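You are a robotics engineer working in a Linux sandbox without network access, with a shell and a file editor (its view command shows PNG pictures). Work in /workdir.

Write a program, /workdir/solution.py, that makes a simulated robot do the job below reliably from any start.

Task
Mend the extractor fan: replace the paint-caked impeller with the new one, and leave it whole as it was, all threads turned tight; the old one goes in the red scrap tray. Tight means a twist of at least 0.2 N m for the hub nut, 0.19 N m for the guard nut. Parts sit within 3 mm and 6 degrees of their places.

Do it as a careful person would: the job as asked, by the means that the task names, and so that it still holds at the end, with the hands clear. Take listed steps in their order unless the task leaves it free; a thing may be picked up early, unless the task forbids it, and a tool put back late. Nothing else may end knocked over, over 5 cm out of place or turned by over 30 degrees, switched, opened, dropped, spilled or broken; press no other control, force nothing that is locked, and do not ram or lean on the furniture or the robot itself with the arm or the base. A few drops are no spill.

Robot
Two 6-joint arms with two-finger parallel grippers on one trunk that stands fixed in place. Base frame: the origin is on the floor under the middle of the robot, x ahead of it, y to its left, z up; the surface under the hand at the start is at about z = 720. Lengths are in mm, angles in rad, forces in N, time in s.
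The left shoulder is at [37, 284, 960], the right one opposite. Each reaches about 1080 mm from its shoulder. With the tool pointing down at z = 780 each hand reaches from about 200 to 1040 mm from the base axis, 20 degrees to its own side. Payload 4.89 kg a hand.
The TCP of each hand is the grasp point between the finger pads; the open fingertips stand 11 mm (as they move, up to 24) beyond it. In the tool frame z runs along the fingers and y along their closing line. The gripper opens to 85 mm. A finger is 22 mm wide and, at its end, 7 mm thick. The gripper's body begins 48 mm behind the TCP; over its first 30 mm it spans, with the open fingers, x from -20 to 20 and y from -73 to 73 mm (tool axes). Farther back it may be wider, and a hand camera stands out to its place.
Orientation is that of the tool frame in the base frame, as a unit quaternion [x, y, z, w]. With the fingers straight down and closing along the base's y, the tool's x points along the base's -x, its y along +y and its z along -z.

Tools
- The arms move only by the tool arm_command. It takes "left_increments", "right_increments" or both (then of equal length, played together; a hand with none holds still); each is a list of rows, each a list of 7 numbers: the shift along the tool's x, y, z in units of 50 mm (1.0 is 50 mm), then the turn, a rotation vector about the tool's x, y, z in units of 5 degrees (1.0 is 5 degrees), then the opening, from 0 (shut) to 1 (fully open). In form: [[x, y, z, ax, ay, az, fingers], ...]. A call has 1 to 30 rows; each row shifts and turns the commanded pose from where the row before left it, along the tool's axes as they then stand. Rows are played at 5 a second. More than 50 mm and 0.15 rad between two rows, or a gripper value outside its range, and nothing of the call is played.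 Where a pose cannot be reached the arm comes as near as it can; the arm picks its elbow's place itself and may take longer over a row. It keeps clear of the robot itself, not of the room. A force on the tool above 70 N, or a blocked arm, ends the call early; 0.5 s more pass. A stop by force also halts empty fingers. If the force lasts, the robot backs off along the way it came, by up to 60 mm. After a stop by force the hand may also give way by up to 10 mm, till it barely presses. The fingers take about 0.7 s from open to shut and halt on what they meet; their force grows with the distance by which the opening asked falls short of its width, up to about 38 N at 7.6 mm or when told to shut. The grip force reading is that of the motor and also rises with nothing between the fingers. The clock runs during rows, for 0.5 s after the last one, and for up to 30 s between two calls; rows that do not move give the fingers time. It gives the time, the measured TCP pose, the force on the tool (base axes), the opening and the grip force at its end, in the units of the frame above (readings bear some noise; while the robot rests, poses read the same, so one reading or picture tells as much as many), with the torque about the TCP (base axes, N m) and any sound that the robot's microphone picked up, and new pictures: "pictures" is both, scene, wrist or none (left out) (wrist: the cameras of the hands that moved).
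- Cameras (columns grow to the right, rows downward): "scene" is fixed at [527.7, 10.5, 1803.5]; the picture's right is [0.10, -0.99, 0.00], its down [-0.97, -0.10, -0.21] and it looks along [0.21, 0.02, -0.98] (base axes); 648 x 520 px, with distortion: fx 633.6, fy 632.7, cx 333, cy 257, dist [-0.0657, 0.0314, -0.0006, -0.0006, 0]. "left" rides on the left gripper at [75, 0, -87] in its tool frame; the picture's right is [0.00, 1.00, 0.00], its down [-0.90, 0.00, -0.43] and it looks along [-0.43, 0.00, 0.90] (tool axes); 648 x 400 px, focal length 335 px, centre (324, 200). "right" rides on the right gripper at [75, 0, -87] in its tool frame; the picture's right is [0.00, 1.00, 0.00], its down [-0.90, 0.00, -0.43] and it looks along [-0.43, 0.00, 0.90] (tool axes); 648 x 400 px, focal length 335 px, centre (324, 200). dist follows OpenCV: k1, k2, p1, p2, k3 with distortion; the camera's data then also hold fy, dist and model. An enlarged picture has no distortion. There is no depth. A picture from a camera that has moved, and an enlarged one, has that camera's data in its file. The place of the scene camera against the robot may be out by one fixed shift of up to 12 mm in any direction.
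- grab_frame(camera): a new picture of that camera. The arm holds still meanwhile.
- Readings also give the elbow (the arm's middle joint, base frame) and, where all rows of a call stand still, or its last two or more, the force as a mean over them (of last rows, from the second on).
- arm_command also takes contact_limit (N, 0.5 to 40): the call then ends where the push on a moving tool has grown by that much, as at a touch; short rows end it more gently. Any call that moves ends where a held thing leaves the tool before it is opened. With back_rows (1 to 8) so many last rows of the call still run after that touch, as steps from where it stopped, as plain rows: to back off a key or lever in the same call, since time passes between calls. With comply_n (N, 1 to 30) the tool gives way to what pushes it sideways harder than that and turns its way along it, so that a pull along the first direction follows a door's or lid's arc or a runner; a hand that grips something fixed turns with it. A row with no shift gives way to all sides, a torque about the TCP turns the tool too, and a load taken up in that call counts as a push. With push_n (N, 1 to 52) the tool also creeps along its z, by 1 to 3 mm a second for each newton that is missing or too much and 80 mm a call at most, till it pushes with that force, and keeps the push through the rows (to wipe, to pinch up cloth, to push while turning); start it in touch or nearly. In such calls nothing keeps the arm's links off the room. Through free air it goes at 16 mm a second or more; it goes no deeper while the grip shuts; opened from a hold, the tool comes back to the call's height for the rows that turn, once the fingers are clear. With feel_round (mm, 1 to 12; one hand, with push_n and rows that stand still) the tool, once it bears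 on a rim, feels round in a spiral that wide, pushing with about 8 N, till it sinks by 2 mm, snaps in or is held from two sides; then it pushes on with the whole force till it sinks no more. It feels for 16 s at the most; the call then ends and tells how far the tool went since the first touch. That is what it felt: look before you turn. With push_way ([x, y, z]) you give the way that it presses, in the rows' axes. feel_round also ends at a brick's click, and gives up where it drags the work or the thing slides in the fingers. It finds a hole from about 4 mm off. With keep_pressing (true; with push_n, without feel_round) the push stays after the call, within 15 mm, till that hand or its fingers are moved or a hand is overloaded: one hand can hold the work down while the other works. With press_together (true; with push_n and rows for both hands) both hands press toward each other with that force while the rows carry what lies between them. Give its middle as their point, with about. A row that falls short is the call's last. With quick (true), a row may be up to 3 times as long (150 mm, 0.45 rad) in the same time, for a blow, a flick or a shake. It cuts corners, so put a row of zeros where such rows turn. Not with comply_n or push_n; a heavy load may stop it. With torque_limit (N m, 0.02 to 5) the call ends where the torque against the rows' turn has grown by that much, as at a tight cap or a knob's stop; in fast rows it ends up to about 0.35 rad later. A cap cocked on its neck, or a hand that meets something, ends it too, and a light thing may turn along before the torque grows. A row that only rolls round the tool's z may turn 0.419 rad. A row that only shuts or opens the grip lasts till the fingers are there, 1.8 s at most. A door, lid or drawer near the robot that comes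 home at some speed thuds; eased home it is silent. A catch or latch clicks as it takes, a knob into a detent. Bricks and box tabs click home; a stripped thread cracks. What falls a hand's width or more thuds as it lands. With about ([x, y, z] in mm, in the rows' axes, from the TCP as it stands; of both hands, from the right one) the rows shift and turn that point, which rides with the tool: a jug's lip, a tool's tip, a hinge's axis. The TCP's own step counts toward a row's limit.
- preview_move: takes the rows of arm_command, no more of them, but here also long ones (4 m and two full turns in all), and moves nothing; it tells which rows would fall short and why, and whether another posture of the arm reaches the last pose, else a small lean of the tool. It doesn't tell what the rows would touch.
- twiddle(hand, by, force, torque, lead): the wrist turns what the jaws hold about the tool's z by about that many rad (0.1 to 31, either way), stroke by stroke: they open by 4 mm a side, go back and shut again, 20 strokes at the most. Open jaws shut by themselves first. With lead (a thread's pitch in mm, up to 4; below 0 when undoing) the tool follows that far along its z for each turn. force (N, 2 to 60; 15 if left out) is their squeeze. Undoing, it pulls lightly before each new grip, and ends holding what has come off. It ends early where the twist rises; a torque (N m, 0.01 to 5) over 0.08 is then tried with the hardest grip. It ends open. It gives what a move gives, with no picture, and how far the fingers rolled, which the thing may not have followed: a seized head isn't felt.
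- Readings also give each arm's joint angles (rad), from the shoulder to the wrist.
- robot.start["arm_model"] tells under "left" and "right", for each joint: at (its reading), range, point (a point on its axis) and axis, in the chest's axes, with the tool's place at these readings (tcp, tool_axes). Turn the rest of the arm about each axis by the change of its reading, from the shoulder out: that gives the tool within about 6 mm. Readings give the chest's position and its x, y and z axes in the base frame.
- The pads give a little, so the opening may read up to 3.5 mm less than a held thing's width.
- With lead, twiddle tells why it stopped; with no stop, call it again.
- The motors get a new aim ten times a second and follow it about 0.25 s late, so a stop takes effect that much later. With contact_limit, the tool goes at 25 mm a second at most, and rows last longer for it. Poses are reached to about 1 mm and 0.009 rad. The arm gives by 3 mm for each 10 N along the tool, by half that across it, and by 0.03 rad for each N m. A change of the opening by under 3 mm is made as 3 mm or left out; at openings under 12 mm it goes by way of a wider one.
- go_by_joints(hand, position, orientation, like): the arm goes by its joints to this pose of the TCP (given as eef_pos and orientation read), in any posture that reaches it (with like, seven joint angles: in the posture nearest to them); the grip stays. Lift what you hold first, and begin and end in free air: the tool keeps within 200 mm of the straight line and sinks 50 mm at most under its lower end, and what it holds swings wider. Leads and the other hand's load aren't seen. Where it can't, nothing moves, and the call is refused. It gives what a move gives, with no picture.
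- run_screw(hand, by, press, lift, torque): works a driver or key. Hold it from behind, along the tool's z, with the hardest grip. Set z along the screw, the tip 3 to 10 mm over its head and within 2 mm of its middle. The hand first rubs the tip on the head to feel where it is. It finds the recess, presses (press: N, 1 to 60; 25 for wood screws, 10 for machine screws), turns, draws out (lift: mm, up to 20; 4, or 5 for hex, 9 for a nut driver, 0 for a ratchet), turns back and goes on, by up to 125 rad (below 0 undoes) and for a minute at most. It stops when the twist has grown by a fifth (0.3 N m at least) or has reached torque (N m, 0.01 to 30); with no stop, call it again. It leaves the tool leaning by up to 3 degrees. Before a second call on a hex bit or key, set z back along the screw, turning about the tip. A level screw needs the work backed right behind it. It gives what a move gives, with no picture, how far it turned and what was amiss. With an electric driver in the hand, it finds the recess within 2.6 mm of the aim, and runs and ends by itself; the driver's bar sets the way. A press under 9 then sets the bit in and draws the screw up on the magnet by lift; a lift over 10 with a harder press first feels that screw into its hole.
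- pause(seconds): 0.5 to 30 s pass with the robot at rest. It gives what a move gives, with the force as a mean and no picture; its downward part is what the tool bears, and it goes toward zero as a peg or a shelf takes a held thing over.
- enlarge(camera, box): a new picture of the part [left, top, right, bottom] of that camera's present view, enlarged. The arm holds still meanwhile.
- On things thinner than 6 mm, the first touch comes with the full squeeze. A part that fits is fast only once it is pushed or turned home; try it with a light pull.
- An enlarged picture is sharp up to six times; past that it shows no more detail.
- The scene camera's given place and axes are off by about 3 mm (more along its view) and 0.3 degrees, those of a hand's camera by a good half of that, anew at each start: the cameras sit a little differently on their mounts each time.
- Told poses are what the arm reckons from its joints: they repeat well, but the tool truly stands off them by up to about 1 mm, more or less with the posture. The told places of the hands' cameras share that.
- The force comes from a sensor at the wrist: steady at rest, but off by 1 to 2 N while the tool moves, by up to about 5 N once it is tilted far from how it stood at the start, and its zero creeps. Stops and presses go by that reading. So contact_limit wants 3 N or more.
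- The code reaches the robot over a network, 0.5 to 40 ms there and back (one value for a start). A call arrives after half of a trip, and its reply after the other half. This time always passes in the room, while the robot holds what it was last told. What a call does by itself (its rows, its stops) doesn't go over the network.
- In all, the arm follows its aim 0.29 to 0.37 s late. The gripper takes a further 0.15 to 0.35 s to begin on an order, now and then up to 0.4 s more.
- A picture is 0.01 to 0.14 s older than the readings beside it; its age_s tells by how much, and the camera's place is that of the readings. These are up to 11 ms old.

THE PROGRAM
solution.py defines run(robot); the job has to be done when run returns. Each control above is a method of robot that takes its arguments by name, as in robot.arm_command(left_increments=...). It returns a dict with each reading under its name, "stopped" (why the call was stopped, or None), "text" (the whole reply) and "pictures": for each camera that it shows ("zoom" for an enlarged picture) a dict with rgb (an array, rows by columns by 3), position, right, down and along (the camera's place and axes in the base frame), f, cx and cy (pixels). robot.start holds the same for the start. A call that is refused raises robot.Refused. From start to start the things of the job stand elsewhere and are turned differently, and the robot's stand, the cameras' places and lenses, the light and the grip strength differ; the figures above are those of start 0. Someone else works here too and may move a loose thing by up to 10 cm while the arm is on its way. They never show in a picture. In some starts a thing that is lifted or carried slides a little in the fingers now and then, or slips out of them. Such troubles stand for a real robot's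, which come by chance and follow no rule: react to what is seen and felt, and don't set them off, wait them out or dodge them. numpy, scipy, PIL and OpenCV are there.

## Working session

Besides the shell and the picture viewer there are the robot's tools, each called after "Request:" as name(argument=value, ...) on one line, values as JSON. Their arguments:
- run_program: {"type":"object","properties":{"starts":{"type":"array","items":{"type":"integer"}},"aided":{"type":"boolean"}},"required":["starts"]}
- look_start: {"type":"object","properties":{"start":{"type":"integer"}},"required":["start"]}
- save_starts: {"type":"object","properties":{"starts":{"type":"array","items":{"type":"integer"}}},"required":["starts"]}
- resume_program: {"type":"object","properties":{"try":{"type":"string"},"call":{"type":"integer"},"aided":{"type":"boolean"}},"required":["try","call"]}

Start 0 reads:
clock: 0.0
left_eef_pos: [581.2, 197.8, 989.5]
left_orientation: [0.0, 1.0, 0.0, 0.0]
left_contact_force: [0.0, 0.0, 0.0]
left_wrist_torque: [0.0, 0.0, 0.0]
left_finger_gap: 85.1
left_grasp_force: 0.0
left_joint angles: [0.164, 0.204, 0.0, 1.745, 1.95, 1.571, 0.164]
left_elbow: [143.9, 399.2, 1376.0]
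right_eef_pos: [645.8, -299.7, 1049.2]
right_orientation: [0.0, 1.0, 0.0, 0.0]
right_contact_force: [0.0, 0.0, 0.0]
right_wrist_torque: [0.0, 0.0, 0.0]
right_finger_gap: 85.1
right_grasp_force: 0.1
right_joint angles: [-0.023, 0.236, 0.0, 1.545, 1.782, 1.571, -0.023]
right_elbow: [159.1, -414.9, 1372.9]
chest position: [0.0, 0.0, 960.0]
chest axes: [[1.0, 0.0, 0.0], [0.0, 1.0, 0.0], [0.0, 0.0, 1.0]]
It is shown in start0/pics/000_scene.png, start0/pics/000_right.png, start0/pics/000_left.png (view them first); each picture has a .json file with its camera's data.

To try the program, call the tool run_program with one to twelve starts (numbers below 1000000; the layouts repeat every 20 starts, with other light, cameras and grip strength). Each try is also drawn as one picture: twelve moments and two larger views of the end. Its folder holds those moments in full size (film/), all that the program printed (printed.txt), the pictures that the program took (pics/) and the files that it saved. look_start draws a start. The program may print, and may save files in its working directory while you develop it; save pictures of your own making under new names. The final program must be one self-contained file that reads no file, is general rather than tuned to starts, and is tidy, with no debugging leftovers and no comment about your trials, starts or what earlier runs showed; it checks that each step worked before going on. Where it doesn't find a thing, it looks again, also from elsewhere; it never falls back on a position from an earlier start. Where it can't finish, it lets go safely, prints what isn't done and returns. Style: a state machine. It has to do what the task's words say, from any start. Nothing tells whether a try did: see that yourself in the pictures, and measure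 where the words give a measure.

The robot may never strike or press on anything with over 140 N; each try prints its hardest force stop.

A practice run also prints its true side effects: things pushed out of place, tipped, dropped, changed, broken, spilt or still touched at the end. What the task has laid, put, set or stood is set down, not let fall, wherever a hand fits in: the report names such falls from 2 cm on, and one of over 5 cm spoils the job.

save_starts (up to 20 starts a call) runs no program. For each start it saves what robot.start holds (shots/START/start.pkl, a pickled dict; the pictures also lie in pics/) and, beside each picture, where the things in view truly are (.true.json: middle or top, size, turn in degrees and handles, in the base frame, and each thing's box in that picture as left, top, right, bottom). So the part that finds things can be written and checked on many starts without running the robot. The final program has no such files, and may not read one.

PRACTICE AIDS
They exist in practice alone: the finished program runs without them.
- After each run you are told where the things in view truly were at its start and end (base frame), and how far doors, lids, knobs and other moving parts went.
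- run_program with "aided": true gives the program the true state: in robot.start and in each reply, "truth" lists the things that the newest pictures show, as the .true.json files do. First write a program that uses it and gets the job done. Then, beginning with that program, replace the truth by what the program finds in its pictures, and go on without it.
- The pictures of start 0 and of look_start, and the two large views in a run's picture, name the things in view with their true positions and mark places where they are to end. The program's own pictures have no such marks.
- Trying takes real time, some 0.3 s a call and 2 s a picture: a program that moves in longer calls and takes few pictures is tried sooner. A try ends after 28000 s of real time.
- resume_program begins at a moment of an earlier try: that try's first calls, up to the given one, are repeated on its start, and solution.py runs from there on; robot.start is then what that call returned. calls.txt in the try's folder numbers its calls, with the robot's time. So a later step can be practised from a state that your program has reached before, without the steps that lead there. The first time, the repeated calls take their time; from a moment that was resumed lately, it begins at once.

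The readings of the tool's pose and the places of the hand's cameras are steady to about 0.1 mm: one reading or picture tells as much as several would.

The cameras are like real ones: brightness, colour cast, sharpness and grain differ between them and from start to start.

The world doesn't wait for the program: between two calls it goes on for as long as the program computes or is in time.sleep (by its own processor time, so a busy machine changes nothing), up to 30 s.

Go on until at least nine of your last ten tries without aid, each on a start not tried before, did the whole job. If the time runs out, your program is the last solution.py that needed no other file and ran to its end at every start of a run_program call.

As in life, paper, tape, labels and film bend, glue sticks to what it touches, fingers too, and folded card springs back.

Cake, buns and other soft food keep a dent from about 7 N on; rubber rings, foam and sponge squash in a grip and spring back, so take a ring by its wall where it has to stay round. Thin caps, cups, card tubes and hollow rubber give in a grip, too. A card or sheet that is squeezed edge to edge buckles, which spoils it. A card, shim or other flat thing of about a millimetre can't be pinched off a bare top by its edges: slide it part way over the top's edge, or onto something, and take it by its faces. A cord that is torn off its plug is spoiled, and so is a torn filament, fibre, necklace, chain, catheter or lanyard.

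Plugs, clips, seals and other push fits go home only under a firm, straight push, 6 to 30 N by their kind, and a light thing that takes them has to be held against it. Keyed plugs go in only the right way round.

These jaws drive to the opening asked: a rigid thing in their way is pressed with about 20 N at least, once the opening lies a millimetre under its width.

```bash
cd /workdir; ls -laR . | head -50; cat start0/pics/*.json; nproc; free -g; python3 -c "import cv2, scipy, numpy; print(cv2.__version__, scipy.__version__, numpy.__version__)"
```

```text
.:
total 16
drwxr-xr-x  4 agent agent 4096 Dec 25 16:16 .
drwxr-xr-x 22 root  root  4096 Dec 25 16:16 ..
drwxr-xr-x  2 agent agent 4096 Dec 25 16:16 pics
drwxr-xr-x  3 agent agent 4096 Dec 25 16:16 start0

./pics:
total 8
drwxr-xr-x 2 agent agent 4096 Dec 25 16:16 .
drwxr-xr-x 4 agent agent 4096 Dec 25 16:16 ..

./start0:
total 12
drwxr-xr-x 3 agent agent 4096 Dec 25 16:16 .
drwxr-xr-x 4 agent agent 4096 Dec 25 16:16 ..
drwxr-xr-x 2 agent agent 4096 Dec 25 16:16 pics

./start0/pics:
total 1136
drwxr-xr-x 2 agent agent   4096 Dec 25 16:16 .
drwxr-xr-x 3 agent agent   4096 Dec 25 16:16 ..
-rw-r--r-- 1 agent agent    195 Jan  1  1970 000_left.json
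-rw-r--r-- 1 agent agent 325854 Jan  1  1970 000_left.png
-rw-r--r-- 1 agent agent    196 Jan  1  1970 000_right.json
-rw-r--r-- 1 agent agent 386369 Jan  1  1970 000_right.png
-rw-r--r-- 1 agent agent    274 Jan  1  1970 000_scene.json
-rw-r--r-- 1 agent agent 423033 Jan  1  1970 000_scene.png
{"position": [505.6, 197.8, 1076.5], "right": [-0.0009, 1.0, -0.0014], "down": [0.9025, 0.0015, 0.4308], "along": [0.4308, -0.0009, -0.9025], "f": 335.2, "cx": 324.0, "cy": 200.0, "age_s": 0.096}{"position": [571.8, -299.2, 1137.3], "right": [-0.0004, 1.0, -0.0006], "down": [0.9027, 0.0007, 0.4304], "along": [0.4304, -0.0004, -0.9027], "f": 335.2, "cx": 324.0, "cy": 200.0, "age_s": 0.071}{"position": [527.7, 10.5, 1803.5], "right": [0.1044, -0.9945, 0.0], "down": [-0.9719, -0.102, -0.2121], "along": [0.2109, 0.0221, -0.9772], "f": 633.6, "cx": 333.0, "cy": 257.0, "fy": 632.7, "dist": [-0.0657, 0.0314, -0.0006, -0.0006, 0], "model": "radial", "age_s": 0.073}2
               total        used        free      shared  buff/cache   available
Mem:               3           0           3           0           0           3
Swap:              0           0           0
4.12.0 1.16.1 2.3.5
```

View /workdir/start0/pics/000_scene.png

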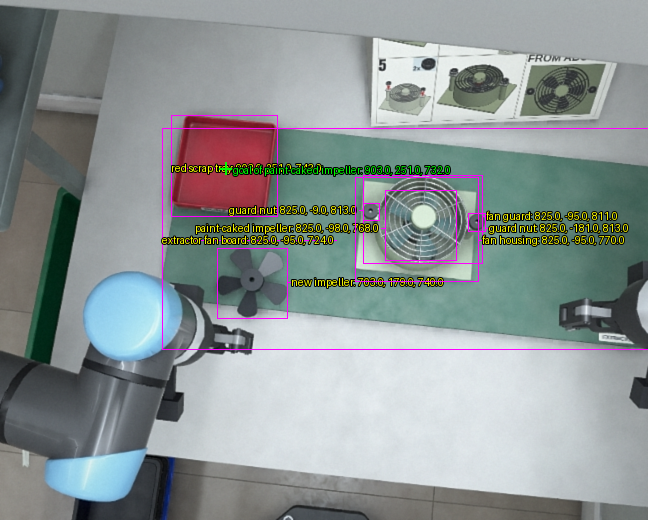

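View /workdir/start0/pics/000_right.png

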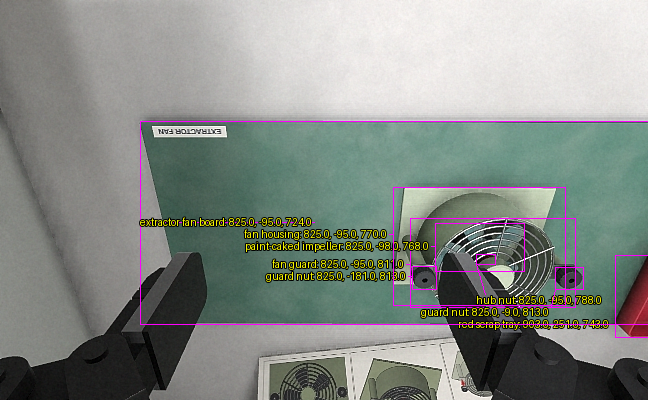

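View /workdir/start0/pics/000_left.png

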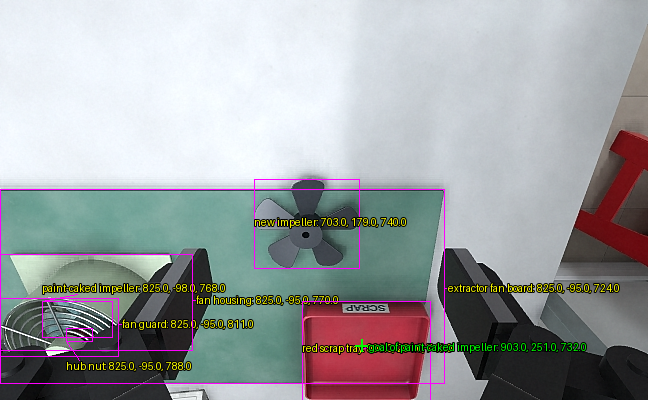

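Request:
save_starts(starts=[0,1,2,3,4,5,6,7,8,9,10,11,12,13,14,15,16,17,18,19])

```text
shots/0: start.pkl, pics/000_scene.true.json, pics/000_right.true.json, pics/000_left.true.json
shots/1: start.pkl, pics/000_scene.true.json, pics/000_right.true.json, pics/000_left.true.json
shots/2: start.pkl, pics/000_scene.true.json, pics/000_right.true.json, pics/000_left.true.json
shots/3: start.pkl, pics/000_scene.true.json, pics/000_right.true.json, pics/000_left.true.json
shots/4: start.pkl, pics/000_scene.true.json, pics/000_right.true.json, pics/000_left.true.json
shots/5: start.pkl, pics/000_scene.true.json, pics/000_right.true.json, pics/000_left.true.json
shots/6: start.pkl, pics/000_scene.true.json, pics/000_right.true.json, pics/000_left.true.json
shots/7: start.pkl, pics/000_scene.true.json, pics/000_right.true.json, pics/000_left.true.json
shots/8: start.pkl, pics/000_scene.true.json, pics/000_right.true.json, pics/000_left.true.json
shots/9: start.pkl, pics/000_scene.true.json, pics/000_right.true.json, pics/000_left.true.json
shots/10: start.pkl, pics/000_scene.true.json, pics/000_right.true.json, pics/000_left.true.json
shots/11: start.pkl, pics/000_scene.true.json, pics/000_right.true.json, pics/000_left.true.json
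shots/12: start.pkl, pics/000_scene.true.json, pics/000_right.true.json, pics/000_left.true.json
shots/13: start.pkl, pics/000_scene.true.json, pics/000_right.true.json, pics/000_left.true.json
shots/14: start.pkl, pics/000_scene.true.json, pics/000_right.true.json, pics/000_left.true.json
shots/15: start.pkl, pics/000_scene.true.json, pics/000_right.true.json, pics/000_left.true.json
shots/16: start.pkl, pics/000_scene.true.json, pics/000_right.true.json, pics/000_left.true.json
shots/17: start.pkl, pics/000_scene.true.json, pics/000_right.true.json, pics/000_left.true.json
shots/18: start.pkl, pics/000_scene.true.json, pics/000_right.true.json, pics/000_left.true.json
shots/19: start.pkl, pics/000_scene.true.json, pics/000_right.true.json, pics/000_left.true.json
```

```bash
cd /workdir; ls shots/0 shots/0/pics; cat shots/0/pics/000_scene.true.json; echo; cat shots/0/pics/000_right.true.json; echo; python3 -c "
import pickle
s=pickle.load(open('shots/0/start.pkl','rb'))
for k,v in s.items():
    if k=='pictures':
        for c,p in v.items():
            print(c,{a:(b if a!='rgb' else b.shape) for a,b in p.items()})
    else: print(k,repr(v))
"
```

```text
shots/0:
pics
start.pkl

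shots/0/pics:
000_left.json
000_left.png
000_left.true.json
000_right.json
000_right.png
000_right.true.json
000_scene.json
000_scene.png
000_scene.true.json
{"time_s": 0.0, "things": [{"name": "new impeller", "centre": [703.0, 179.0, 740.0], "size": [118.0, 121.0, 24.0], "yaw": 105.0, "tilt": 0, "foot_top_z": [728.0, 752.0], "box": [217, 248, 287, 318]}, {"name": "fan guard", "centre": [825.0, -95.0, 811.0], "size": [196.0, 148.0, 18.0], "yaw": -90.0, "tilt": 0, "foot_top_z": [802.0, 820.0], "box": [363, 175, 482, 263]}, {"name": "hub nut", "centre": [825.0, -95.0, 788.0], "size": [28.0, 28.0, 16.0], "yaw": -90.0, "tilt": 0, "foot_top_z": [780.0, 796.0]}, {"name": "guard nut", "centre": [825.0, -9.0, 813.0], "size": [26.0, 26.0, 16.0], "yaw": -90.0, "tilt": 0, "foot_top_z": [805.0, 821.0], "box": [363, 203, 379, 220]}, {"name": "guard nut", "centre": [825.0, -181.0, 813.0], "size": [26.0, 26.0, 16.0], "yaw": -90.0, "tilt": 0, "foot_top_z": [805.0, 821.0], "box": [468, 213, 485, 231]}, {"name": "paint-caked impeller", "centre": [825.0, -98.0, 768.0], "size": [118.0, 121.0, 24.0], "yaw": -90.0, "tilt": 0, "foot_top_z": [756.0, 780.0], "box": [385, 190, 456, 260]}, {"name": "fan scrap", "top": [903.0, 251.0, 732.0], "size": [159.0, 159.0], "yaw": -90.0}, {"name": "fan housing", "centre": [825.0, -95.0, 770.0], "size": [200.0, 160.0, 83.0], "yaw": -90.0, "tilt": 0, "foot_top_z": [728.0, 811.0], "box": [355, 177, 478, 281]}, {"name": "red scrap tray", "centre": [903.0, 251.0, 743.0], "size": [165.0, 165.0, 30.0], "yaw": -90.0, "tilt": 0, "foot_top_z": [728.0, 758.0], "box": [171, 115, 277, 216]}, {"name": "extractor fan board", "centre": [825.0, -95.0, 724.0], "size": [860.0, 330.0, 8.0], "yaw": -90.0, "tilt": 0, "foot_top_z": [720.0, 728.0], "box": [162, 128, 659, 349]}]}
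{"time_s": 0.0, "things": [{"name": "new impeller", "centre": [703.0, 179.0, 740.0], "size": [118.0, 121.0, 24.0], "yaw": 105.0, "tilt": 0, "foot_top_z": [728.0, 752.0]}, {"name": "fan guard", "centre": [825.0, -95.0, 811.0], "size": [196.0, 148.0, 18.0], "yaw": -90.0, "tilt": 0, "foot_top_z": [802.0, 820.0], "box": [410, 218, 575, 307]}, {"name": "hub nut", "centre": [825.0, -95.0, 788.0], "size": [28.0, 28.0, 16.0], "yaw": -90.0, "tilt": 0, "foot_top_z": [780.0, 796.0], "box": [476, 254, 495, 264]}, {"name": "guard nut", "centre": [825.0, -9.0, 813.0], "size": [26.0, 26.0, 16.0], "yaw": -90.0, "tilt": 0, "foot_top_z": [805.0, 821.0], "box": [555, 267, 583, 289]}, {"name": "guard nut", "centre": [825.0, -181.0, 813.0], "size": [26.0, 26.0, 16.0], "yaw": -90.0, "tilt": 0, "foot_top_z": [805.0, 821.0], "box": [412, 266, 436, 289]}, {"name": "paint-caked impeller", "centre": [825.0, -98.0, 768.0], "size": [118.0, 121.0, 24.0], "yaw": -90.0, "tilt": 0, "foot_top_z": [756.0, 780.0], "box": [435, 223, 524, 271]}, {"name": "fan scrap", "top": [903.0, 251.0, 732.0], "size": [159.0, 159.0], "yaw": -90.0}, {"name": "fan housing", "centre": [825.0, -95.0, 770.0], "size": [200.0, 160.0, 83.0], "yaw": -90.0, "tilt": 0, "foot_top_z": [728.0, 811.0], "box": [393, 187, 565, 305]}, {"name": "red scrap tray", "centre": [903.0, 251.0, 743.0], "size": [165.0, 165.0, 30.0], "yaw": -90.0, "tilt": 0, "foot_top_z": [728.0, 758.0], "box": [615, 255, 648, 337]}, {"name": "extractor fan board", "centre": [825.0, -95.0, 724.0], "size": [860.0, 330.0, 8.0], "yaw": -90.0, "tilt": 0, "foot_top_z": [720.0, 728.0], "box": [140, 121, 648, 324]}]}
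stopped None
text 'clock: 0.0\nleft_eef_pos: [581.2, 197.8, 989.5]\nleft_orientation: [0.0, 1.0, 0.0, 0.0]\nleft_contact_force: [0.0, 0.0, 0.0]\nleft_wrist_torque: [0.0, 0.0, 0.0]\nleft_finger_gap: 85.1\nleft_grasp_force: 0.0\nleft_joint angles: [0.164, 0.204, 0.0, 1.745, 1.95, 1.571, 0.164]\nleft_elbow: [143.9, 399.2, 1376.0]\nright_eef_pos: [645.8, -299.7, 1049.2]\nright_orientation: [0.0, 1.0, 0.0, 0.0]\nright_contact_force: [0.0, 0.0, 0.0]\nright_wrist_torque: [0.0, 0.0, 0.0]\nright_finger_gap: 85.1\nright_grasp_force: 0.1\nright_joint angles: [-0.023, 0.236, 0.0, 1.545, 1.782, 1.571, -0.023]\nright_elbow: [159.1, -414.9, 1372.9]\nchest position: [0.0, 0.0, 960.0]\nchest axes: [[1.0, 0.0, 0.0], [0.0, 1.0, 0.0], [0.0, 0.0, 1.0]]'
clock 0.0
left_eef_pos [581.2, 197.8, 989.5]
left_orientation [0.0, 1.0, 0.0, 0.0]
left_contact_force [0.0, 0.0, 0.0]
left_wrist_torque [0.0, 0.0, 0.0]
left_finger_gap 85.1
left_grasp_force 0.0
left_joint angles [0.164, 0.204, 0.0, 1.745, 1.95, 1.571, 0.164]
left_elbow [143.9, 399.2, 1376.0]
right_eef_pos [645.8, -299.7, 1049.2]
right_orientation [0.0, 1.0, 0.0, 0.0]
right_contact_force [0.0, 0.0, 0.0]
right_wrist_torque [0.0, 0.0, 0.0]
right_finger_gap 85.1
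right_grasp_force 0.1
right_joint angles [-0.023, 0.236, 0.0, 1.545, 1.782, 1.571, -0.023]
right_elbow [159.1, -414.9, 1372.9]
chest position [0.0, 0.0, 960.0]
chest axes [[1.0, 0.0, 0.0], [0.0, 1.0, 0.0], [0.0, 0.0, 1.0]]
scene {'position': array([ 527.7,   10.5, 1803.5]), 'right': array([ 0.1044, -0.9945,  0.    ]), 'down': array([-0.9719, -0.102 , -0.2121]), 'along': array([ 0.2109,  0.0221, -0.9772]), 'f': 633.6, 'cx': 333.0, 'cy': 257.0, 'fy': 632.7, 'dist': array([-0.0657,  0.0314, -0.0006, -0.0006,  0.    ]), 'model': 'radial', 'age_s': 0.073, 'rgb': (520, 648, 3)}
right {'position': array([ 571.8, -299.2, 1137.3]), 'right': array([-4.e-04,  1.e+00, -6.e-04]), 'down': array([9.027e-01, 7.000e-04, 4.304e-01]), 'along': array([ 4.304e-01, -4.000e-04, -9.027e-01]), 'f': 335.2, 'cx': 324.0, 'cy': 200.0, 'age_s': 0.071, 'rgb': (400, 648, 3)}
left {'position': array([ 505.6,  197.8, 1076.5]), 'right': array([-9.0e-04,  1.0e+00, -1.4e-03]), 'down': array([0.9025, 0.0015, 0.4308]), 'along': array([ 4.308e-01, -9.000e-04, -9.025e-01]), 'f': 335.2, 'cx': 324.0, 'cy': 200.0, 'age_s': 0.096, 'rgb': (400, 648, 3)}
arm_model {'left': {'at': [0.16424, 0.20403, 0.0, 1.74498, 1.94971, 1.5701, 0.16441], 'range': [[-2.96706, 2.96706], [-1.65806, 1.95477], [0.0, 0.0], [0.03491, 2.86234], [-1.15192, 4.76475], [-2.96706, 2.96706], [-3.05433, 3.05433]], 'point': [[60.0, 420.0, 0.0], [37.4, 283.9, 0.0], [37.4, 283.9, 0.0], [143.8, 399.0, 416.2], [503.2, 339.4, 271.4], [482.4, 214.1, 271.4], [581.1, 197.7, 171.5]], 'axis': [[0.0, 0.0, -1.0], [0.1635, 0.9865, 0.0], [0.0, 0.0, 0.0], [0.1635, 0.9865, 0.0], [-0.1635, -0.9865, 0.0], [0.9865, -0.1635, 0.0006], [-0.0005, 0.0007, 1.0]], 'slides': [False, False, False, False, False, False, False], 'tcp': [581.2, 197.6, 29.5], 'tool_axes': [[-1.0,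 -0.0001, -0.0005], [-0.0001, 1.0, -0.0007], [0.0005, -0.0007, -1.0]]}, 'right': {'at': [-0.02339, 0.23597, 0.0, 1.54549, 1.78181, 1.5708, -0.02269], 'range': [[-2.96706, 2.96706], [-1.65806, 1.95477], [0.0, 0.0], [0.03491, 2.86234], [-1.15192, 4.76475], [-2.96706, 2.96706], [-3.05433, 3.05433]], 'point': [[60.0, -420.0, 0.0], [63.2, -282.0, 0.0], [63.2, -282.0, 0.0], [159.5, -415.3, 413.2], [542.7, -424.3, 331.3], [545.7, -297.4, 331.3], [645.7, -299.7, 231.3]], 'axis': [[0.0, 0.0, 1.0], [0.0234, 0.9997, 0.0], [0.0, 0.0, 0.0], [0.0234, 0.9997, 0.0], [-0.0234, -0.9997, 0.0], [-0.9997, 0.0234, -0.0004], [0.0004, 0.0, -1.0]], 'slides': [False, False, False, False, False, False, False], 'tcp': [645.8, -299.7, 89.3], 'tool_axes': [[-1.0, 0.0007, -0.0004], [0.0007, 1.0, 0.0], [0.0004, 0.0, -1.0]]}}
```

```bash
cd /workdir; mkdir -p my; python3 -c "
import pickle, numpy as np, cv2
for part in range(2):
    ims=[]
    for i in range(part*10,part*10+10):
        s=pickle.load(open(f'shots/{i}/start.pkl','rb'))
        im=s['pictures']['scene']['rgb'][:,:,::-1].copy()
        cv2.putText(im,str(i),(10,40),0,1.2,(0,255,255),3)
        ims.append(cv2.resize(im,(486,390),interpolation=cv2.INTER_AREA))
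    ims+= [np.zeros_like(ims[0])]*2
    cv2.imwrite(f'my/scenes{part}.png',np.vstack([np.hstack(ims[r*4:r*4+4]) for r in range(3)]))
"
```

```text
(no output)
```

View /workdir/my/scenes0.png

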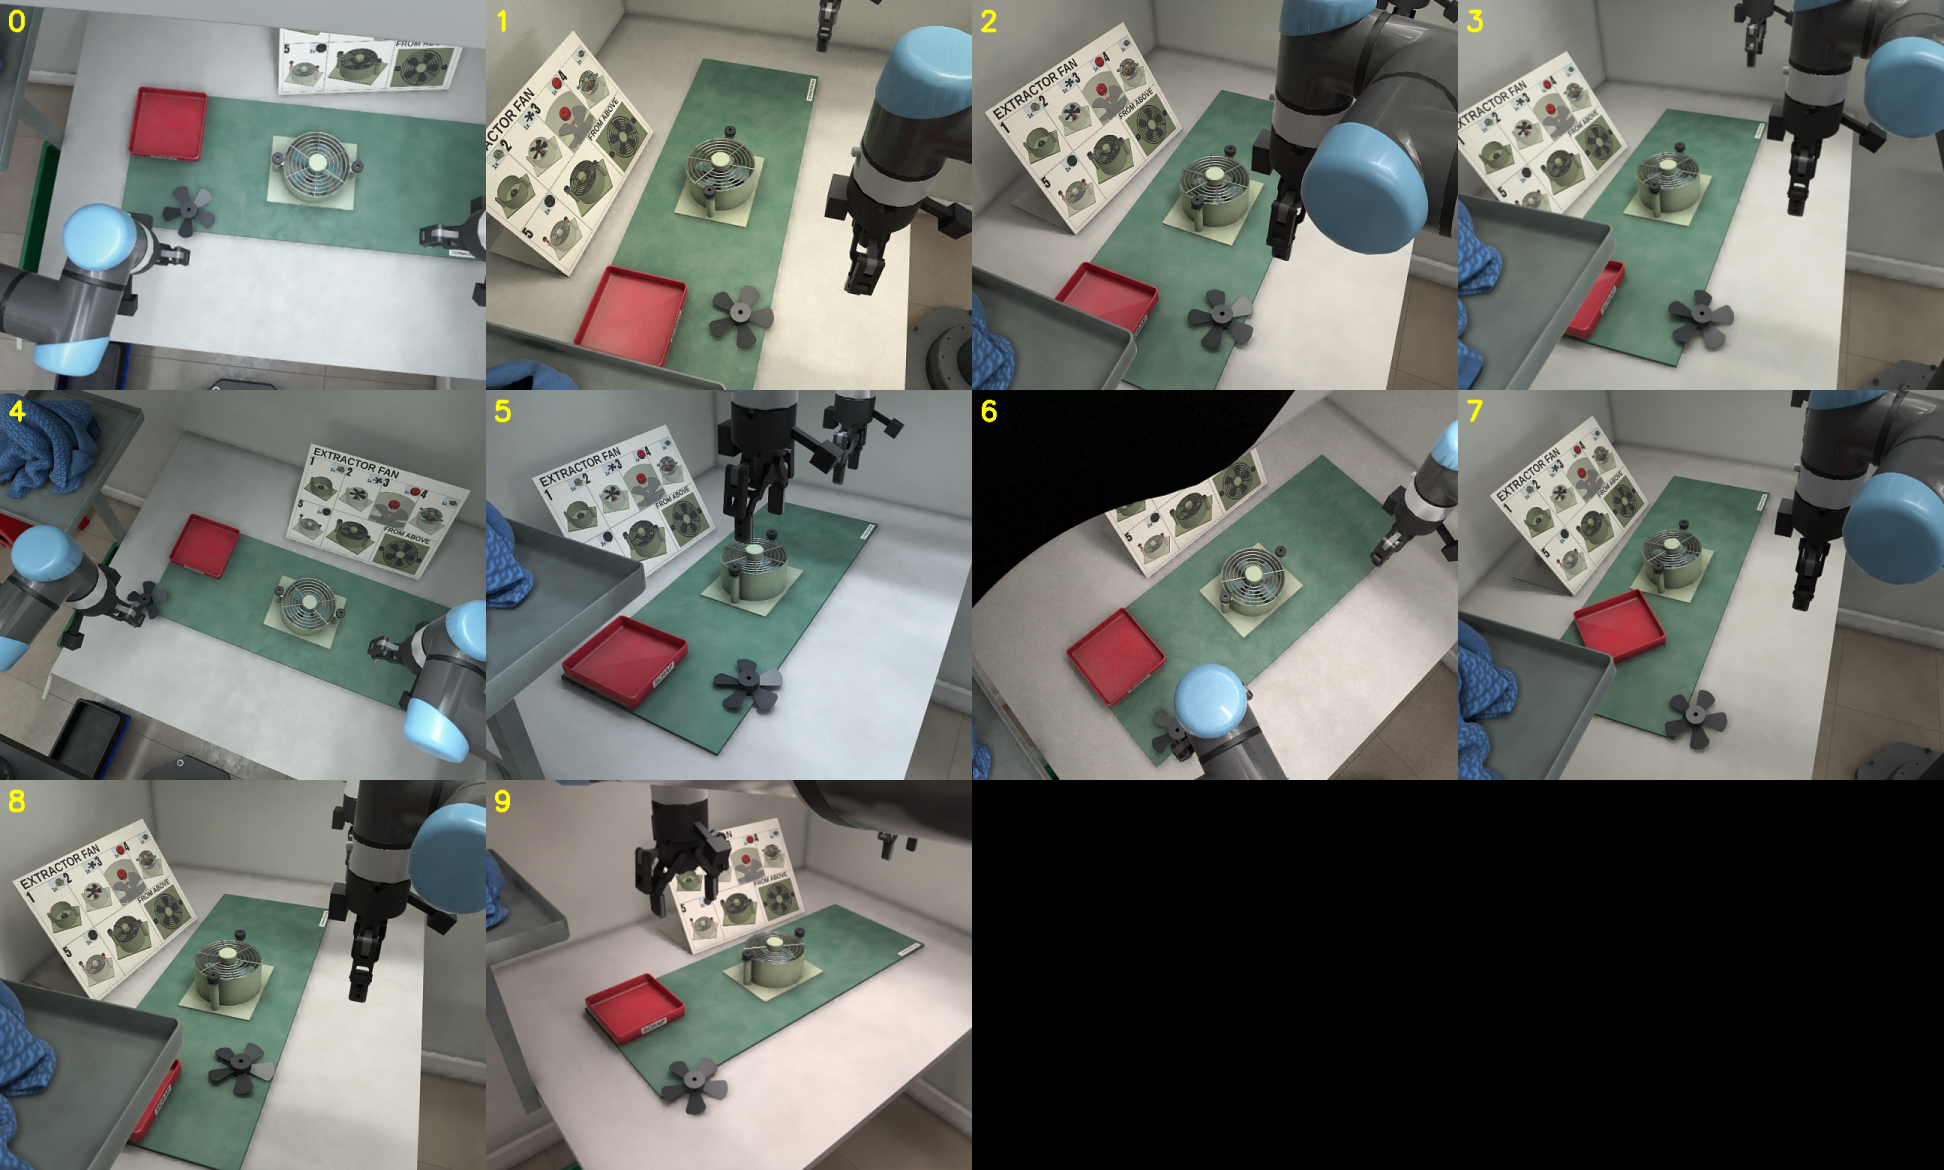

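View /workdir/my/scenes1.png

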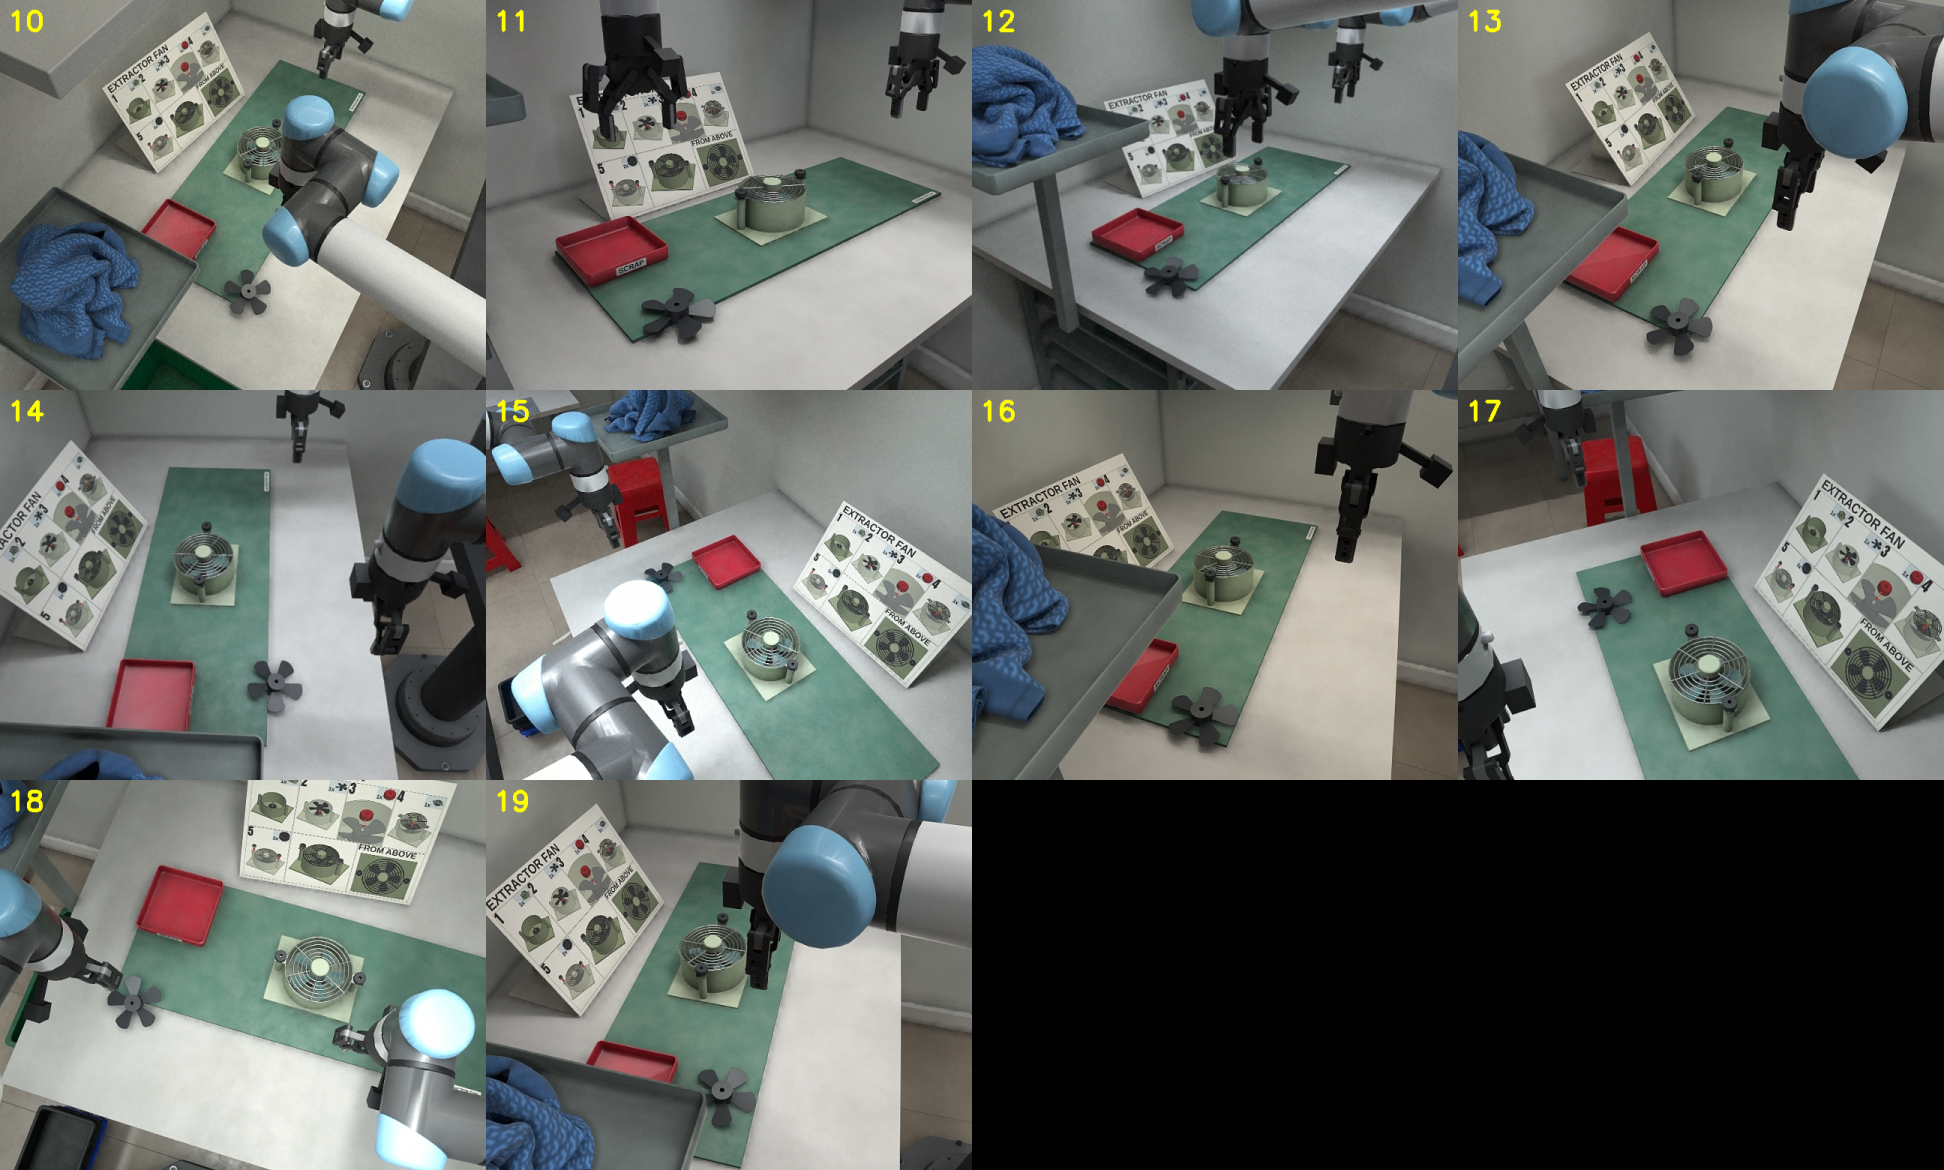

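```bash
cd /workdir; python3 -c "
import pickle, json
for i in range(20):
    s=pickle.load(open(f'shots/{i}/start.pkl','rb'))
    t=json.load(open(f'shots/{i}/pics/000_scene.true.json'))['things']
    print(i,'L',s['left_eef_pos'],'R',s['right_eef_pos'],'chest',s['chest position'], 'cam',s['pictures']['scene']['position'], s['pictures']['scene']['f'], s['pictures']['left']['f'])
    for o in t:
        if o['name'] in('fan scrap',): continue
        print('    ',o['name'],o.get('centre'),o['size'],o['yaw'])
" | head -130
```

```text
0 L [581.2, 197.8, 989.5] R [645.8, -299.7, 1049.2] chest [0.0, 0.0, 960.0] cam [ 527.7   10.5 1803.5] 633.6 335.2
     new impeller [703.0, 179.0, 740.0] [118.0, 121.0, 24.0] 105.0
     fan guard [825.0, -95.0, 811.0] [196.0, 148.0, 18.0] -90.0
     hub nut [825.0, -95.0, 788.0] [28.0, 28.0, 16.0] -90.0
     guard nut [825.0, -9.0, 813.0] [26.0, 26.0, 16.0] -90.0
     guard nut [825.0, -181.0, 813.0] [26.0, 26.0, 16.0] -90.0
     paint-caked impeller [825.0, -98.0, 768.0] [118.0, 121.0, 24.0] -90.0
     fan housing [825.0, -95.0, 770.0] [200.0, 160.0, 83.0] -90.0
     red scrap tray [903.0, 251.0, 743.0] [165.0, 165.0, 30.0] -90.0
     extractor fan board [825.0, -95.0, 724.0] [860.0, 330.0, 8.0] -90.0
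1 L [561.7, 273.4, 1075.8] R [658.6, -256.8, 1014.1] chest [0.1, -0.1, 960.3] cam [ 639.8  596.7 1588.6] 637.5 335.2
     new impeller [708.0, 250.0, 740.0] [118.0, 121.0, 24.0] -173.0
     fan guard [825.0, -45.0, 811.0] [196.0, 148.0, 18.0] -90.0
     hub nut [825.0, -45.0, 788.0] [28.0, 28.0, 16.0] -90.0
     guard nut [825.0, 41.0, 813.0] [26.0, 26.0, 16.0] -90.0
     guard nut [825.0, -131.0, 813.0] [26.0, 26.0, 16.0] -90.0
     paint-caked impeller [825.0, -48.0, 768.0] [118.0, 121.0, 24.0] -90.0
     fan housing [825.0, -45.0, 770.0] [200.0, 160.0, 83.0] -90.0
     extractor fan board [825.0, -45.0, 724.0] [860.0, 330.0, 8.0] -90.0
2 L [594.4, 191.6, 1056.9] R [544.8, -298.7, 1052.7] chest [-0.1, 0.0, 960.1] cam [ 511.1  602.7 1512. ] 653.5 335.2
     new impeller [699.0, 166.0, 740.0] [118.0, 121.0, 24.0] -53.0
     fan guard [825.0, -95.0, 811.0] [196.0, 148.0, 18.0] -90.0
     hub nut [825.0, -95.0, 788.0] [28.0, 28.0, 16.0] -90.0
     guard nut [825.0, -9.0, 813.0] [26.0, 26.0, 16.0] -90.0
     guard nut [825.0, -181.0, 813.0] [26.0, 26.0, 16.0] -90.0
     paint-caked impeller [825.0, -98.0, 768.0] [118.0, 121.0, 24.0] -90.0
3 L [511.8, 228.4, 1013.2] R [684.9, -319.3, 992.3] chest [-0.0, 0.1, 959.9] cam [ 510.2  764.5 1410.2] 601.6 335.2
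     new impeller [647.0, 290.0, 738.0] [118.0, 121.0, 24.0] 66.0
     fan guard [825.0, -45.0, 811.0] [196.0, 148.0, 18.0] -90.0
     hub nut [825.0, -45.0, 788.0] [28.0, 28.0, 16.0] -90.0
     guard nut [825.0, 41.0, 813.0] [26.0, 26.0, 16.0] -90.0
     guard nut [825.0, -131.0, 813.0] [26.0, 26.0, 16.0] -90.0
     paint-caked impeller [825.0, -48.0, 768.0] [118.0, 121.0, 24.0] -90.0
     fan housing [825.0, -45.0, 770.0] [200.0, 160.0, 83.0] -90.0
     extractor fan board [825.0, -45.0, 724.0] [860.0, 330.0, 8.0] -90.0
4 L [520.3, 209.0, 1077.8] R [630.0, -337.8, 1067.0] chest [0.0, 0.0, 960.0] cam [ 417.1 -116.5 1807.4] 525.1 335.2
     new impeller [632.0, 289.0, 740.0] [118.0, 121.0, 24.0] -125.0
     fan guard [775.0, -145.0, 811.0] [196.0, 148.0, 18.0] -90.0
     hub nut [775.0, -145.0, 788.0] [28.0, 28.0, 16.0] -90.0
     guard nut [775.0, -59.0, 813.0] [26.0, 26.0, 16.0] -90.0
     guard nut [775.0, -231.0, 813.0] [26.0, 26.0, 16.0] -90.0
     paint-caked impeller [775.0, -148.0, 768.0] [118.0, 121.0, 24.0] -90.0
     fan housing [775.0, -145.0, 770.0] [200.0, 160.0, 83.0] -90.0
     extractor fan board [775.0, -145.0, 724.0] [860.0, 330.0, 8.0] -90.0
5 L [611.7, 158.3, 1067.0] R [627.7, -257.5, 988.2] chest [-0.0, 0.1, 959.9] cam [ 348.   666.5 1362. ] 653.5 335.2
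     new impeller [630.0, 143.0, 740.0] [118.0, 121.0, 24.0] 158.0
     fan guard [775.0, -145.0, 811.0] [196.0, 148.0, 18.0] -90.0
     hub nut [775.0, -145.0, 788.0] [28.0, 28.0, 16.0] -90.0
     guard nut [775.0, -59.0, 813.0] [26.0, 26.0, 16.0] -90.0
     guard nut [775.0, -231.0, 813.0] [26.0, 26.0, 16.0] -90.0
     paint-caked impeller [775.0, -148.0, 768.0] [118.0, 121.0, 24.0] -90.0
     fan housing [775.0, -145.0, 770.0] [200.0, 160.0, 83.0] -90.0
     extractor fan board [775.0, -145.0, 724.0] [860.0, 330.0, 8.0] -90.0
     red scrap tray [853.0, 201.0, 743.0] [165.0, 165.0, 30.0] -90.0
6 L [574.2, 151.4, 996.0] R [586.0, -303.5, 1022.3] chest [-0.2, -0.2, 959.9] cam [ 507.9  197.1 1756.5] 608.5 335.2
     new impeller [639.0, 203.0, 740.0] [118.0, 121.0, 24.0] 12.0
     fan guard [775.0, -145.0, 811.0] [196.0, 148.0, 18.0] -90.0
     hub nut [775.0, -145.0, 788.0] [28.0, 28.0, 16.0] -90.0
     guard nut [775.0, -59.0, 813.0] [26.0, 26.0, 16.0] -90.0
     guard nut [775.0, -231.0, 813.0] [26.0, 26.0, 16.0] -90.0
     paint-caked impeller [775.0, -148.0, 768.0] [118.0, 121.0, 24.0] -90.0
     fan housing [775.0, -145.0, 770.0] [200.0, 160.0, 83.0] -90.0
     red scrap tray [853.0, 201.0, 743.0] [165.0, 165.0, 30.0] -90.0
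     extractor fan board [775.0, -145.0, 724.0] [860.0, 330.0, 8.0] -90.0
7 L [540.6, 147.9, 1073.9] R [596.6, -311.6, 1048.9] chest [-0.1, 0.0, 960.1] cam [ 532.5  611.3 1519.2] 576.5 335.2
     new impeller [685.0, 230.0, 734.0] [118.0, 121.0, 24.0] -98.0
     fan guard [875.0, -145.0, 811.0] [196.0, 148.0, 18.0] -90.0
     hub nut [875.0, -145.0, 788.0] [28.0, 28.0, 16.0] -90.0
     guard nut [875.0, -59.0, 813.0] [26.0, 26.0, 16.0] -90.0
     guard nut [875.0, -231.0, 813.0] [26.0, 26.0, 16.0] -90.0
     paint-caked impeller [875.0, -148.0, 768.0] [118.0, 121.0, 24.0] -90.0
     fan housing [875.0, -145.0, 770.0] [200.0, 160.0, 83.0] -90.0
8 L [536.5, 162.6, 1010.7] R [595.5, -244.9, 982.9] chest [-0.1, 0.1, 960.1] cam [ 538.9  700.5 1394. ] 632.8 335.2
     new impeller [719.0, 132.0, 740.0] [118.0, 121.0, 24.0] -103.0
     fan guard [825.0, -95.0, 811.0] [196.0, 148.0, 18.0] -90.0
     hub nut [825.0, -95.0, 788.0] [28.0, 28.0, 16.0] -90.0
     guard nut [825.0, -9.0, 813.0] [26.0, 26.0, 16.0] -90.0
     guard nut [825.0, -181.0, 813.0] [26.0, 26.0, 16.0] -90.0
     paint-caked impeller [825.0, -98.0, 768.0] [118.0, 121.0, 24.0] -90.0
     fan housing [825.0, -95.0, 770.0] [200.0, 160.0, 83.0] -90.0
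     extractor fan board [825.0, -95.0, 724.0] [860.0, 330.0, 8.0] -90.0
9 L [631.7, 240.1, 1078.9] R [617.6, -303.2, 1044.9] chest [0.1, 0.1, 959.8] cam [ 102.6  584.7 1381.3] 611.4 335.2
     new impeller [589.0, 271.0, 737.0] [118.0, 121.0, 24.0] -140.0
     fan guard [775.0, -95.0, 811.0] [196.0, 148.0, 18.0] -90.0
     hub nut [775.0, -95.0, 788.0] [28.0, 28.0, 16.0] -90.0
     guard nut [775.0, -9.0, 813.0] [26.0, 26.0, 16.0] -90.0
     guard nut [775.0, -181.0, 813.0] [26.0, 26.0, 16.0] -90.0
     paint-caked impeller [775.0, -98.0, 768.0] [118.0, 121.0, 24.0] -90.0
     fan housing [775.0, -95.0, 770.0] [200.0, 160.0, 83.0] -90.0
     red scrap tray [853.0, 251.0, 743.0] [165.0, 165.0, 30.0] -90.0
     extractor fan board [775.0, -95.0, 724.0] [860.0, 330.0, 8.0] -90.0
10 L [532.8, 173.8, 1078.7] R [671.7, -328.5, 1012.4] chest [-0.1, 0.1, 960.1] cam [ 356.8  643.1 1911.3] 653.5 335.2
     new impeller [599.0, 243.0, 738.0] [118.0, 121.0, 24.0] -130.0
     fan guard [775.0, -145.0, 811.0] [196.0, 148.0, 18.0] -90.0
     hub nut [775.0, -145.0, 788.0] [28.0, 28.0, 16.0] -90.0
     guard nut [775.0, -59.0, 813.0] [26.0, 26.0, 16.0] -90.0
     guard nut [775.0, -231.0, 813.0] [26.0, 26.0, 16.0] -90.0
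     paint-caked impeller [775.0, -148.0, 768.0] [118.0, 121.0, 24.0] -90.0
     fan housing [775.0, -145.0, 770.0] [200.0, 160.0, 83.0] -90.0
     extractor fan board [775.0, -145.0, 724.0] [860.0, 330.0, 8.0] -90.0
11 L [665.6, 262.6, 1034.0] R [605.3, -314.4, 978.3] chest [-0.1, 0.1, 960.0] cam [  61.8  574.  1232.2] 652.0 335.2
     new impeller [614.0, 248.0, 740.0] [118.0, 121.0, 24.0] -117.0
     fan guard [775.0, -95.0, 811.0] [196.0, 148.0, 18.0] -90.0
     hub nut [775.0, -95.0, 788.0] [28.0, 28.0, 16.0] -90.0
     guard nut [775.0, -9.0, 813.0] [26.0, 26.0, 16.0] -90.0
     guard nut [775.0, -181.0, 813.0] [26.0, 26.0, 16.0] -90.0
     paint-caked impeller [775.0, -98.0, 768.0] [118.0, 121.0, 24.0] -90.0
     red scrap tray [853.0, 251.0, 743.0] [165.0, 165.0, 30.0] -90.0
     fan housing [775.0, -95.0, 770.0] [200.0, 160.0, 83.0] -90.0
     extractor fan board [775.0, -95.0, 724.0] [860.0, 330.0, 8.0] -90.0
12 L [571.6, 197.8, 1056.6] R [638.0, -440.3, 1004.8] chest [-0.1, -0.2, 960.0] cam [ 135.4  901.6 1343.8] 653.5 335.2
     new impeller [729.0, 241.0, 739.0] [118.0, 121.0, 24.0] 10.0
     fan guard [825.0, -195.0, 811.0] [196.0, 148.0, 18.0] -90.0
     hub nut [825.0, -195.0, 788.0] [28.0, 28.0, 16.0] -90.0
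     guard nut [825.0, -109.0, 813.0] [26.0, 26.0, 16.0] -90.0
     guard nut [825.0, -281.0, 813.0] [26.0, 26.0, 16.0] -90.0
     paint-caked impeller [825.0, -198.0, 768.0] [118.0, 121.0, 24.0] -90.0
     fan housing [825.0, -195.0, 770.0] [200.0, 160.0, 83.0] -90.0
     extractor fan board [825.0, -195.0, 724.0] [860.0, 330.0, 8.0] -90.0
13 L [522.4, 204.0, 1036.7] R [595.2, -332.4, 1031.5] chest [-0.0, -0.0, 960.2] cam [ 405.5  690.4 1424.8] 596.4 335.2
     new impeller [689.0, 272.0, 740.0] [118.0, 121.0, 24.0] -13.0
     fan guard [825.0, -145.0, 811.0] [196.0, 148.0, 18.0] -90.0
     hub nut [825.0, -145.0, 788.0] [28.0, 28.0, 16.0] -90.0
     guard nut [825.0, -59.0, 813.0] [26.0, 26.0, 16.0] -90.0
     guard nut [825.0, -231.0, 813.0] [26.0, 26.0, 16.0] -90.0
     paint-caked impeller [825.0, -148.0, 768.0] [118.0, 121.0, 24.0] -90.0
     fan housing [825.0, -145.0, 770.0] [200.0, 160.0, 83.0] -90.0
     extractor fan board [825.0, -145.0, 724.0] [860.0, 330.0, 8.0] -90.0
14 L [510.2, 231.1, 1055.0] R [607.6, -285.6, 988.5] chest [-0.1, -0.1, 959.9] cam [ 689.4  564.8 1597.3] 553.6 335.2
     new impeller [646.0, 202.0, 738.0] [118.0, 121.0, 24.0] -51.0
```

```bash
cd /workdir; python3 -c "
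import pickle, json
for i in range(20):
    s=pickle.load(open(f'shots/{i}/start.pkl','rb'))
    d={}
    for c in ['scene','left','right']:
        for o in json.load(open(f'shots/{i}/pics/000_{c}.true.json'))['things']: d[o['name']]=o
    g=lambda n:(d[n].get('centre'),d[n]['yaw'],d[n].get('tilt')) if n in d else None
    print(i,'fan',g('fan housing'),'new',g('new impeller'),d['new impeller']['foot_top_z'],'tray',g('red scrap tray'), set(d)-{'new impeller','fan guard','hub nut','guard nut','paint-caked impeller','fan scrap','fan housing','red scrap tray','extractor fan board'})
"
python3 -c "
import cv2
im=cv2.imread('shots/17/pics/000_scene.png')
import pickle
s=pickle.load(open('shots/17/start.pkl','rb')); im=s['pictures']['scene']['rgb'][:,:,::-1]
cv2.imwrite('my/a.png',cv2.resize(im[100:470,380:648],None,fx=4,fy=4,interpolation=cv2.INTER_CUBIC))"
```

```text
0 fan ([825.0, -95.0, 770.0], -90.0, 0) new ([703.0, 179.0, 740.0], 105.0, 0) [728.0, 752.0] tray ([903.0, 251.0, 743.0], -90.0, 0) set()
1 fan ([825.0, -45.0, 770.0], -90.0, 0) new ([708.0, 250.0, 740.0], -173.0, 0) [728.0, 752.0] tray None set()
2 fan None new ([699.0, 166.0, 740.0], -53.0, 0) [728.0, 752.0] tray None set()
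3 fan ([825.0, -45.0, 770.0], -90.0, 0) new ([647.0, 290.0, 738.0], 66.0, 9) [715.0, 762.0] tray None set()
4 fan ([775.0, -145.0, 770.0], -90.0, 0) new ([632.0, 289.0, 740.0], -125.0, 10) [713.0, 766.0] tray None set()
5 fan ([775.0, -145.0, 770.0], -90.0, 0) new ([630.0, 143.0, 740.0], 158.0, 0) [728.0, 752.0] tray ([853.0, 201.0, 743.0], -90.0, 0) set()
6 fan ([775.0, -145.0, 770.0], -90.0, 0) new ([639.0, 203.0, 740.0], 12.0, 0) [728.0, 752.0] tray ([853.0, 201.0, 743.0], -90.0, 0) set()
7 fan ([875.0, -145.0, 770.0], -90.0, 0) new ([685.0, 230.0, 734.0], -98.0, 5) [717.0, 751.0] tray None set()
8 fan ([825.0, -95.0, 770.0], -90.0, 0) new ([719.0, 132.0, 740.0], -103.0, 0) [728.0, 752.0] tray None set()
9 fan ([775.0, -95.0, 770.0], -90.0, 0) new ([589.0, 271.0, 737.0], -140.0, 10) [711.0, 763.0] tray ([853.0, 251.0, 743.0], -90.0, 0) set()
10 fan ([775.0, -145.0, 770.0], -90.0, 0) new ([599.0, 243.0, 738.0], -130.0, 11) [711.0, 765.0] tray None set()
11 fan ([775.0, -95.0, 770.0], -90.0, 0) new ([614.0, 248.0, 740.0], -117.0, 0) [728.0, 752.0] tray ([853.0, 251.0, 743.0], -90.0, 0) set()
12 fan ([825.0, -195.0, 770.0], -90.0, 0) new ([729.0, 241.0, 739.0], 10.0, 11) [714.0, 764.0] tray None set()
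13 fan ([825.0, -145.0, 770.0], -90.0, 0) new ([689.0, 272.0, 740.0], -13.0, 0) [728.0, 752.0] tray None set()
14 fan ([825.0, -95.0, 770.0], -90.0, 0) new ([646.0, 202.0, 738.0], -51.0, 9) [712.0, 763.0] tray None set()
15 fan ([825.0, -95.0, 770.0], -90.0, 0) new ([702.0, 300.0, 740.0], -99.0, 0) [728.0, 752.0] tray ([903.0, 251.0, 743.0], -90.0, 0) set()
16 fan ([825.0, -145.0, 770.0], -90.0, 0) new ([722.0, 247.0, 740.0], -17.0, 0) [728.0, 752.0] tray None set()
17 fan None new ([695.0, 90.0, 740.0], 159.0, 0) [728.0, 752.0] tray ([903.0, 151.0, 743.0], -90.0, 0) set()
18 fan ([775.0, -145.0, 770.0], -90.0, 0) new ([601.0, 230.0, 738.0], 93.0, 11) [715.0, 762.0] tray ([853.0, 201.0, 743.0], -90.0, 0) set()
19 fan ([775.0, -145.0, 770.0], -90.0, 0) new ([672.0, 168.0, 740.0], 104.0, 0) [728.0, 752.0] tray ([853.0, 201.0, 743.0], -90.0, 0) set()
```

```bash
cd /workdir; cat > solution.py <<'EOF'
import numpy as np, cv2, pickle
def run(robot):
    def sv(n, r, c='zoom'):
        cv2.imwrite(n+'.png', r['pictures'][c]['rgb'][:,:,::-1])
        print(n, {k:v for k,v in r['pictures'][c].items() if k!='rgb'}, r['pictures'][c]['rgb'].shape)
    r = robot.enlarge(camera='scene', box=[380,40,630,290]); sv('sheet', r)
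    print(r['text'])
    r = robot.enlarge(camera='scene', box=[350,220,480,350]); sv('fan', r)
    print(dir(robot))
EOF
```

```text
(no output)
```

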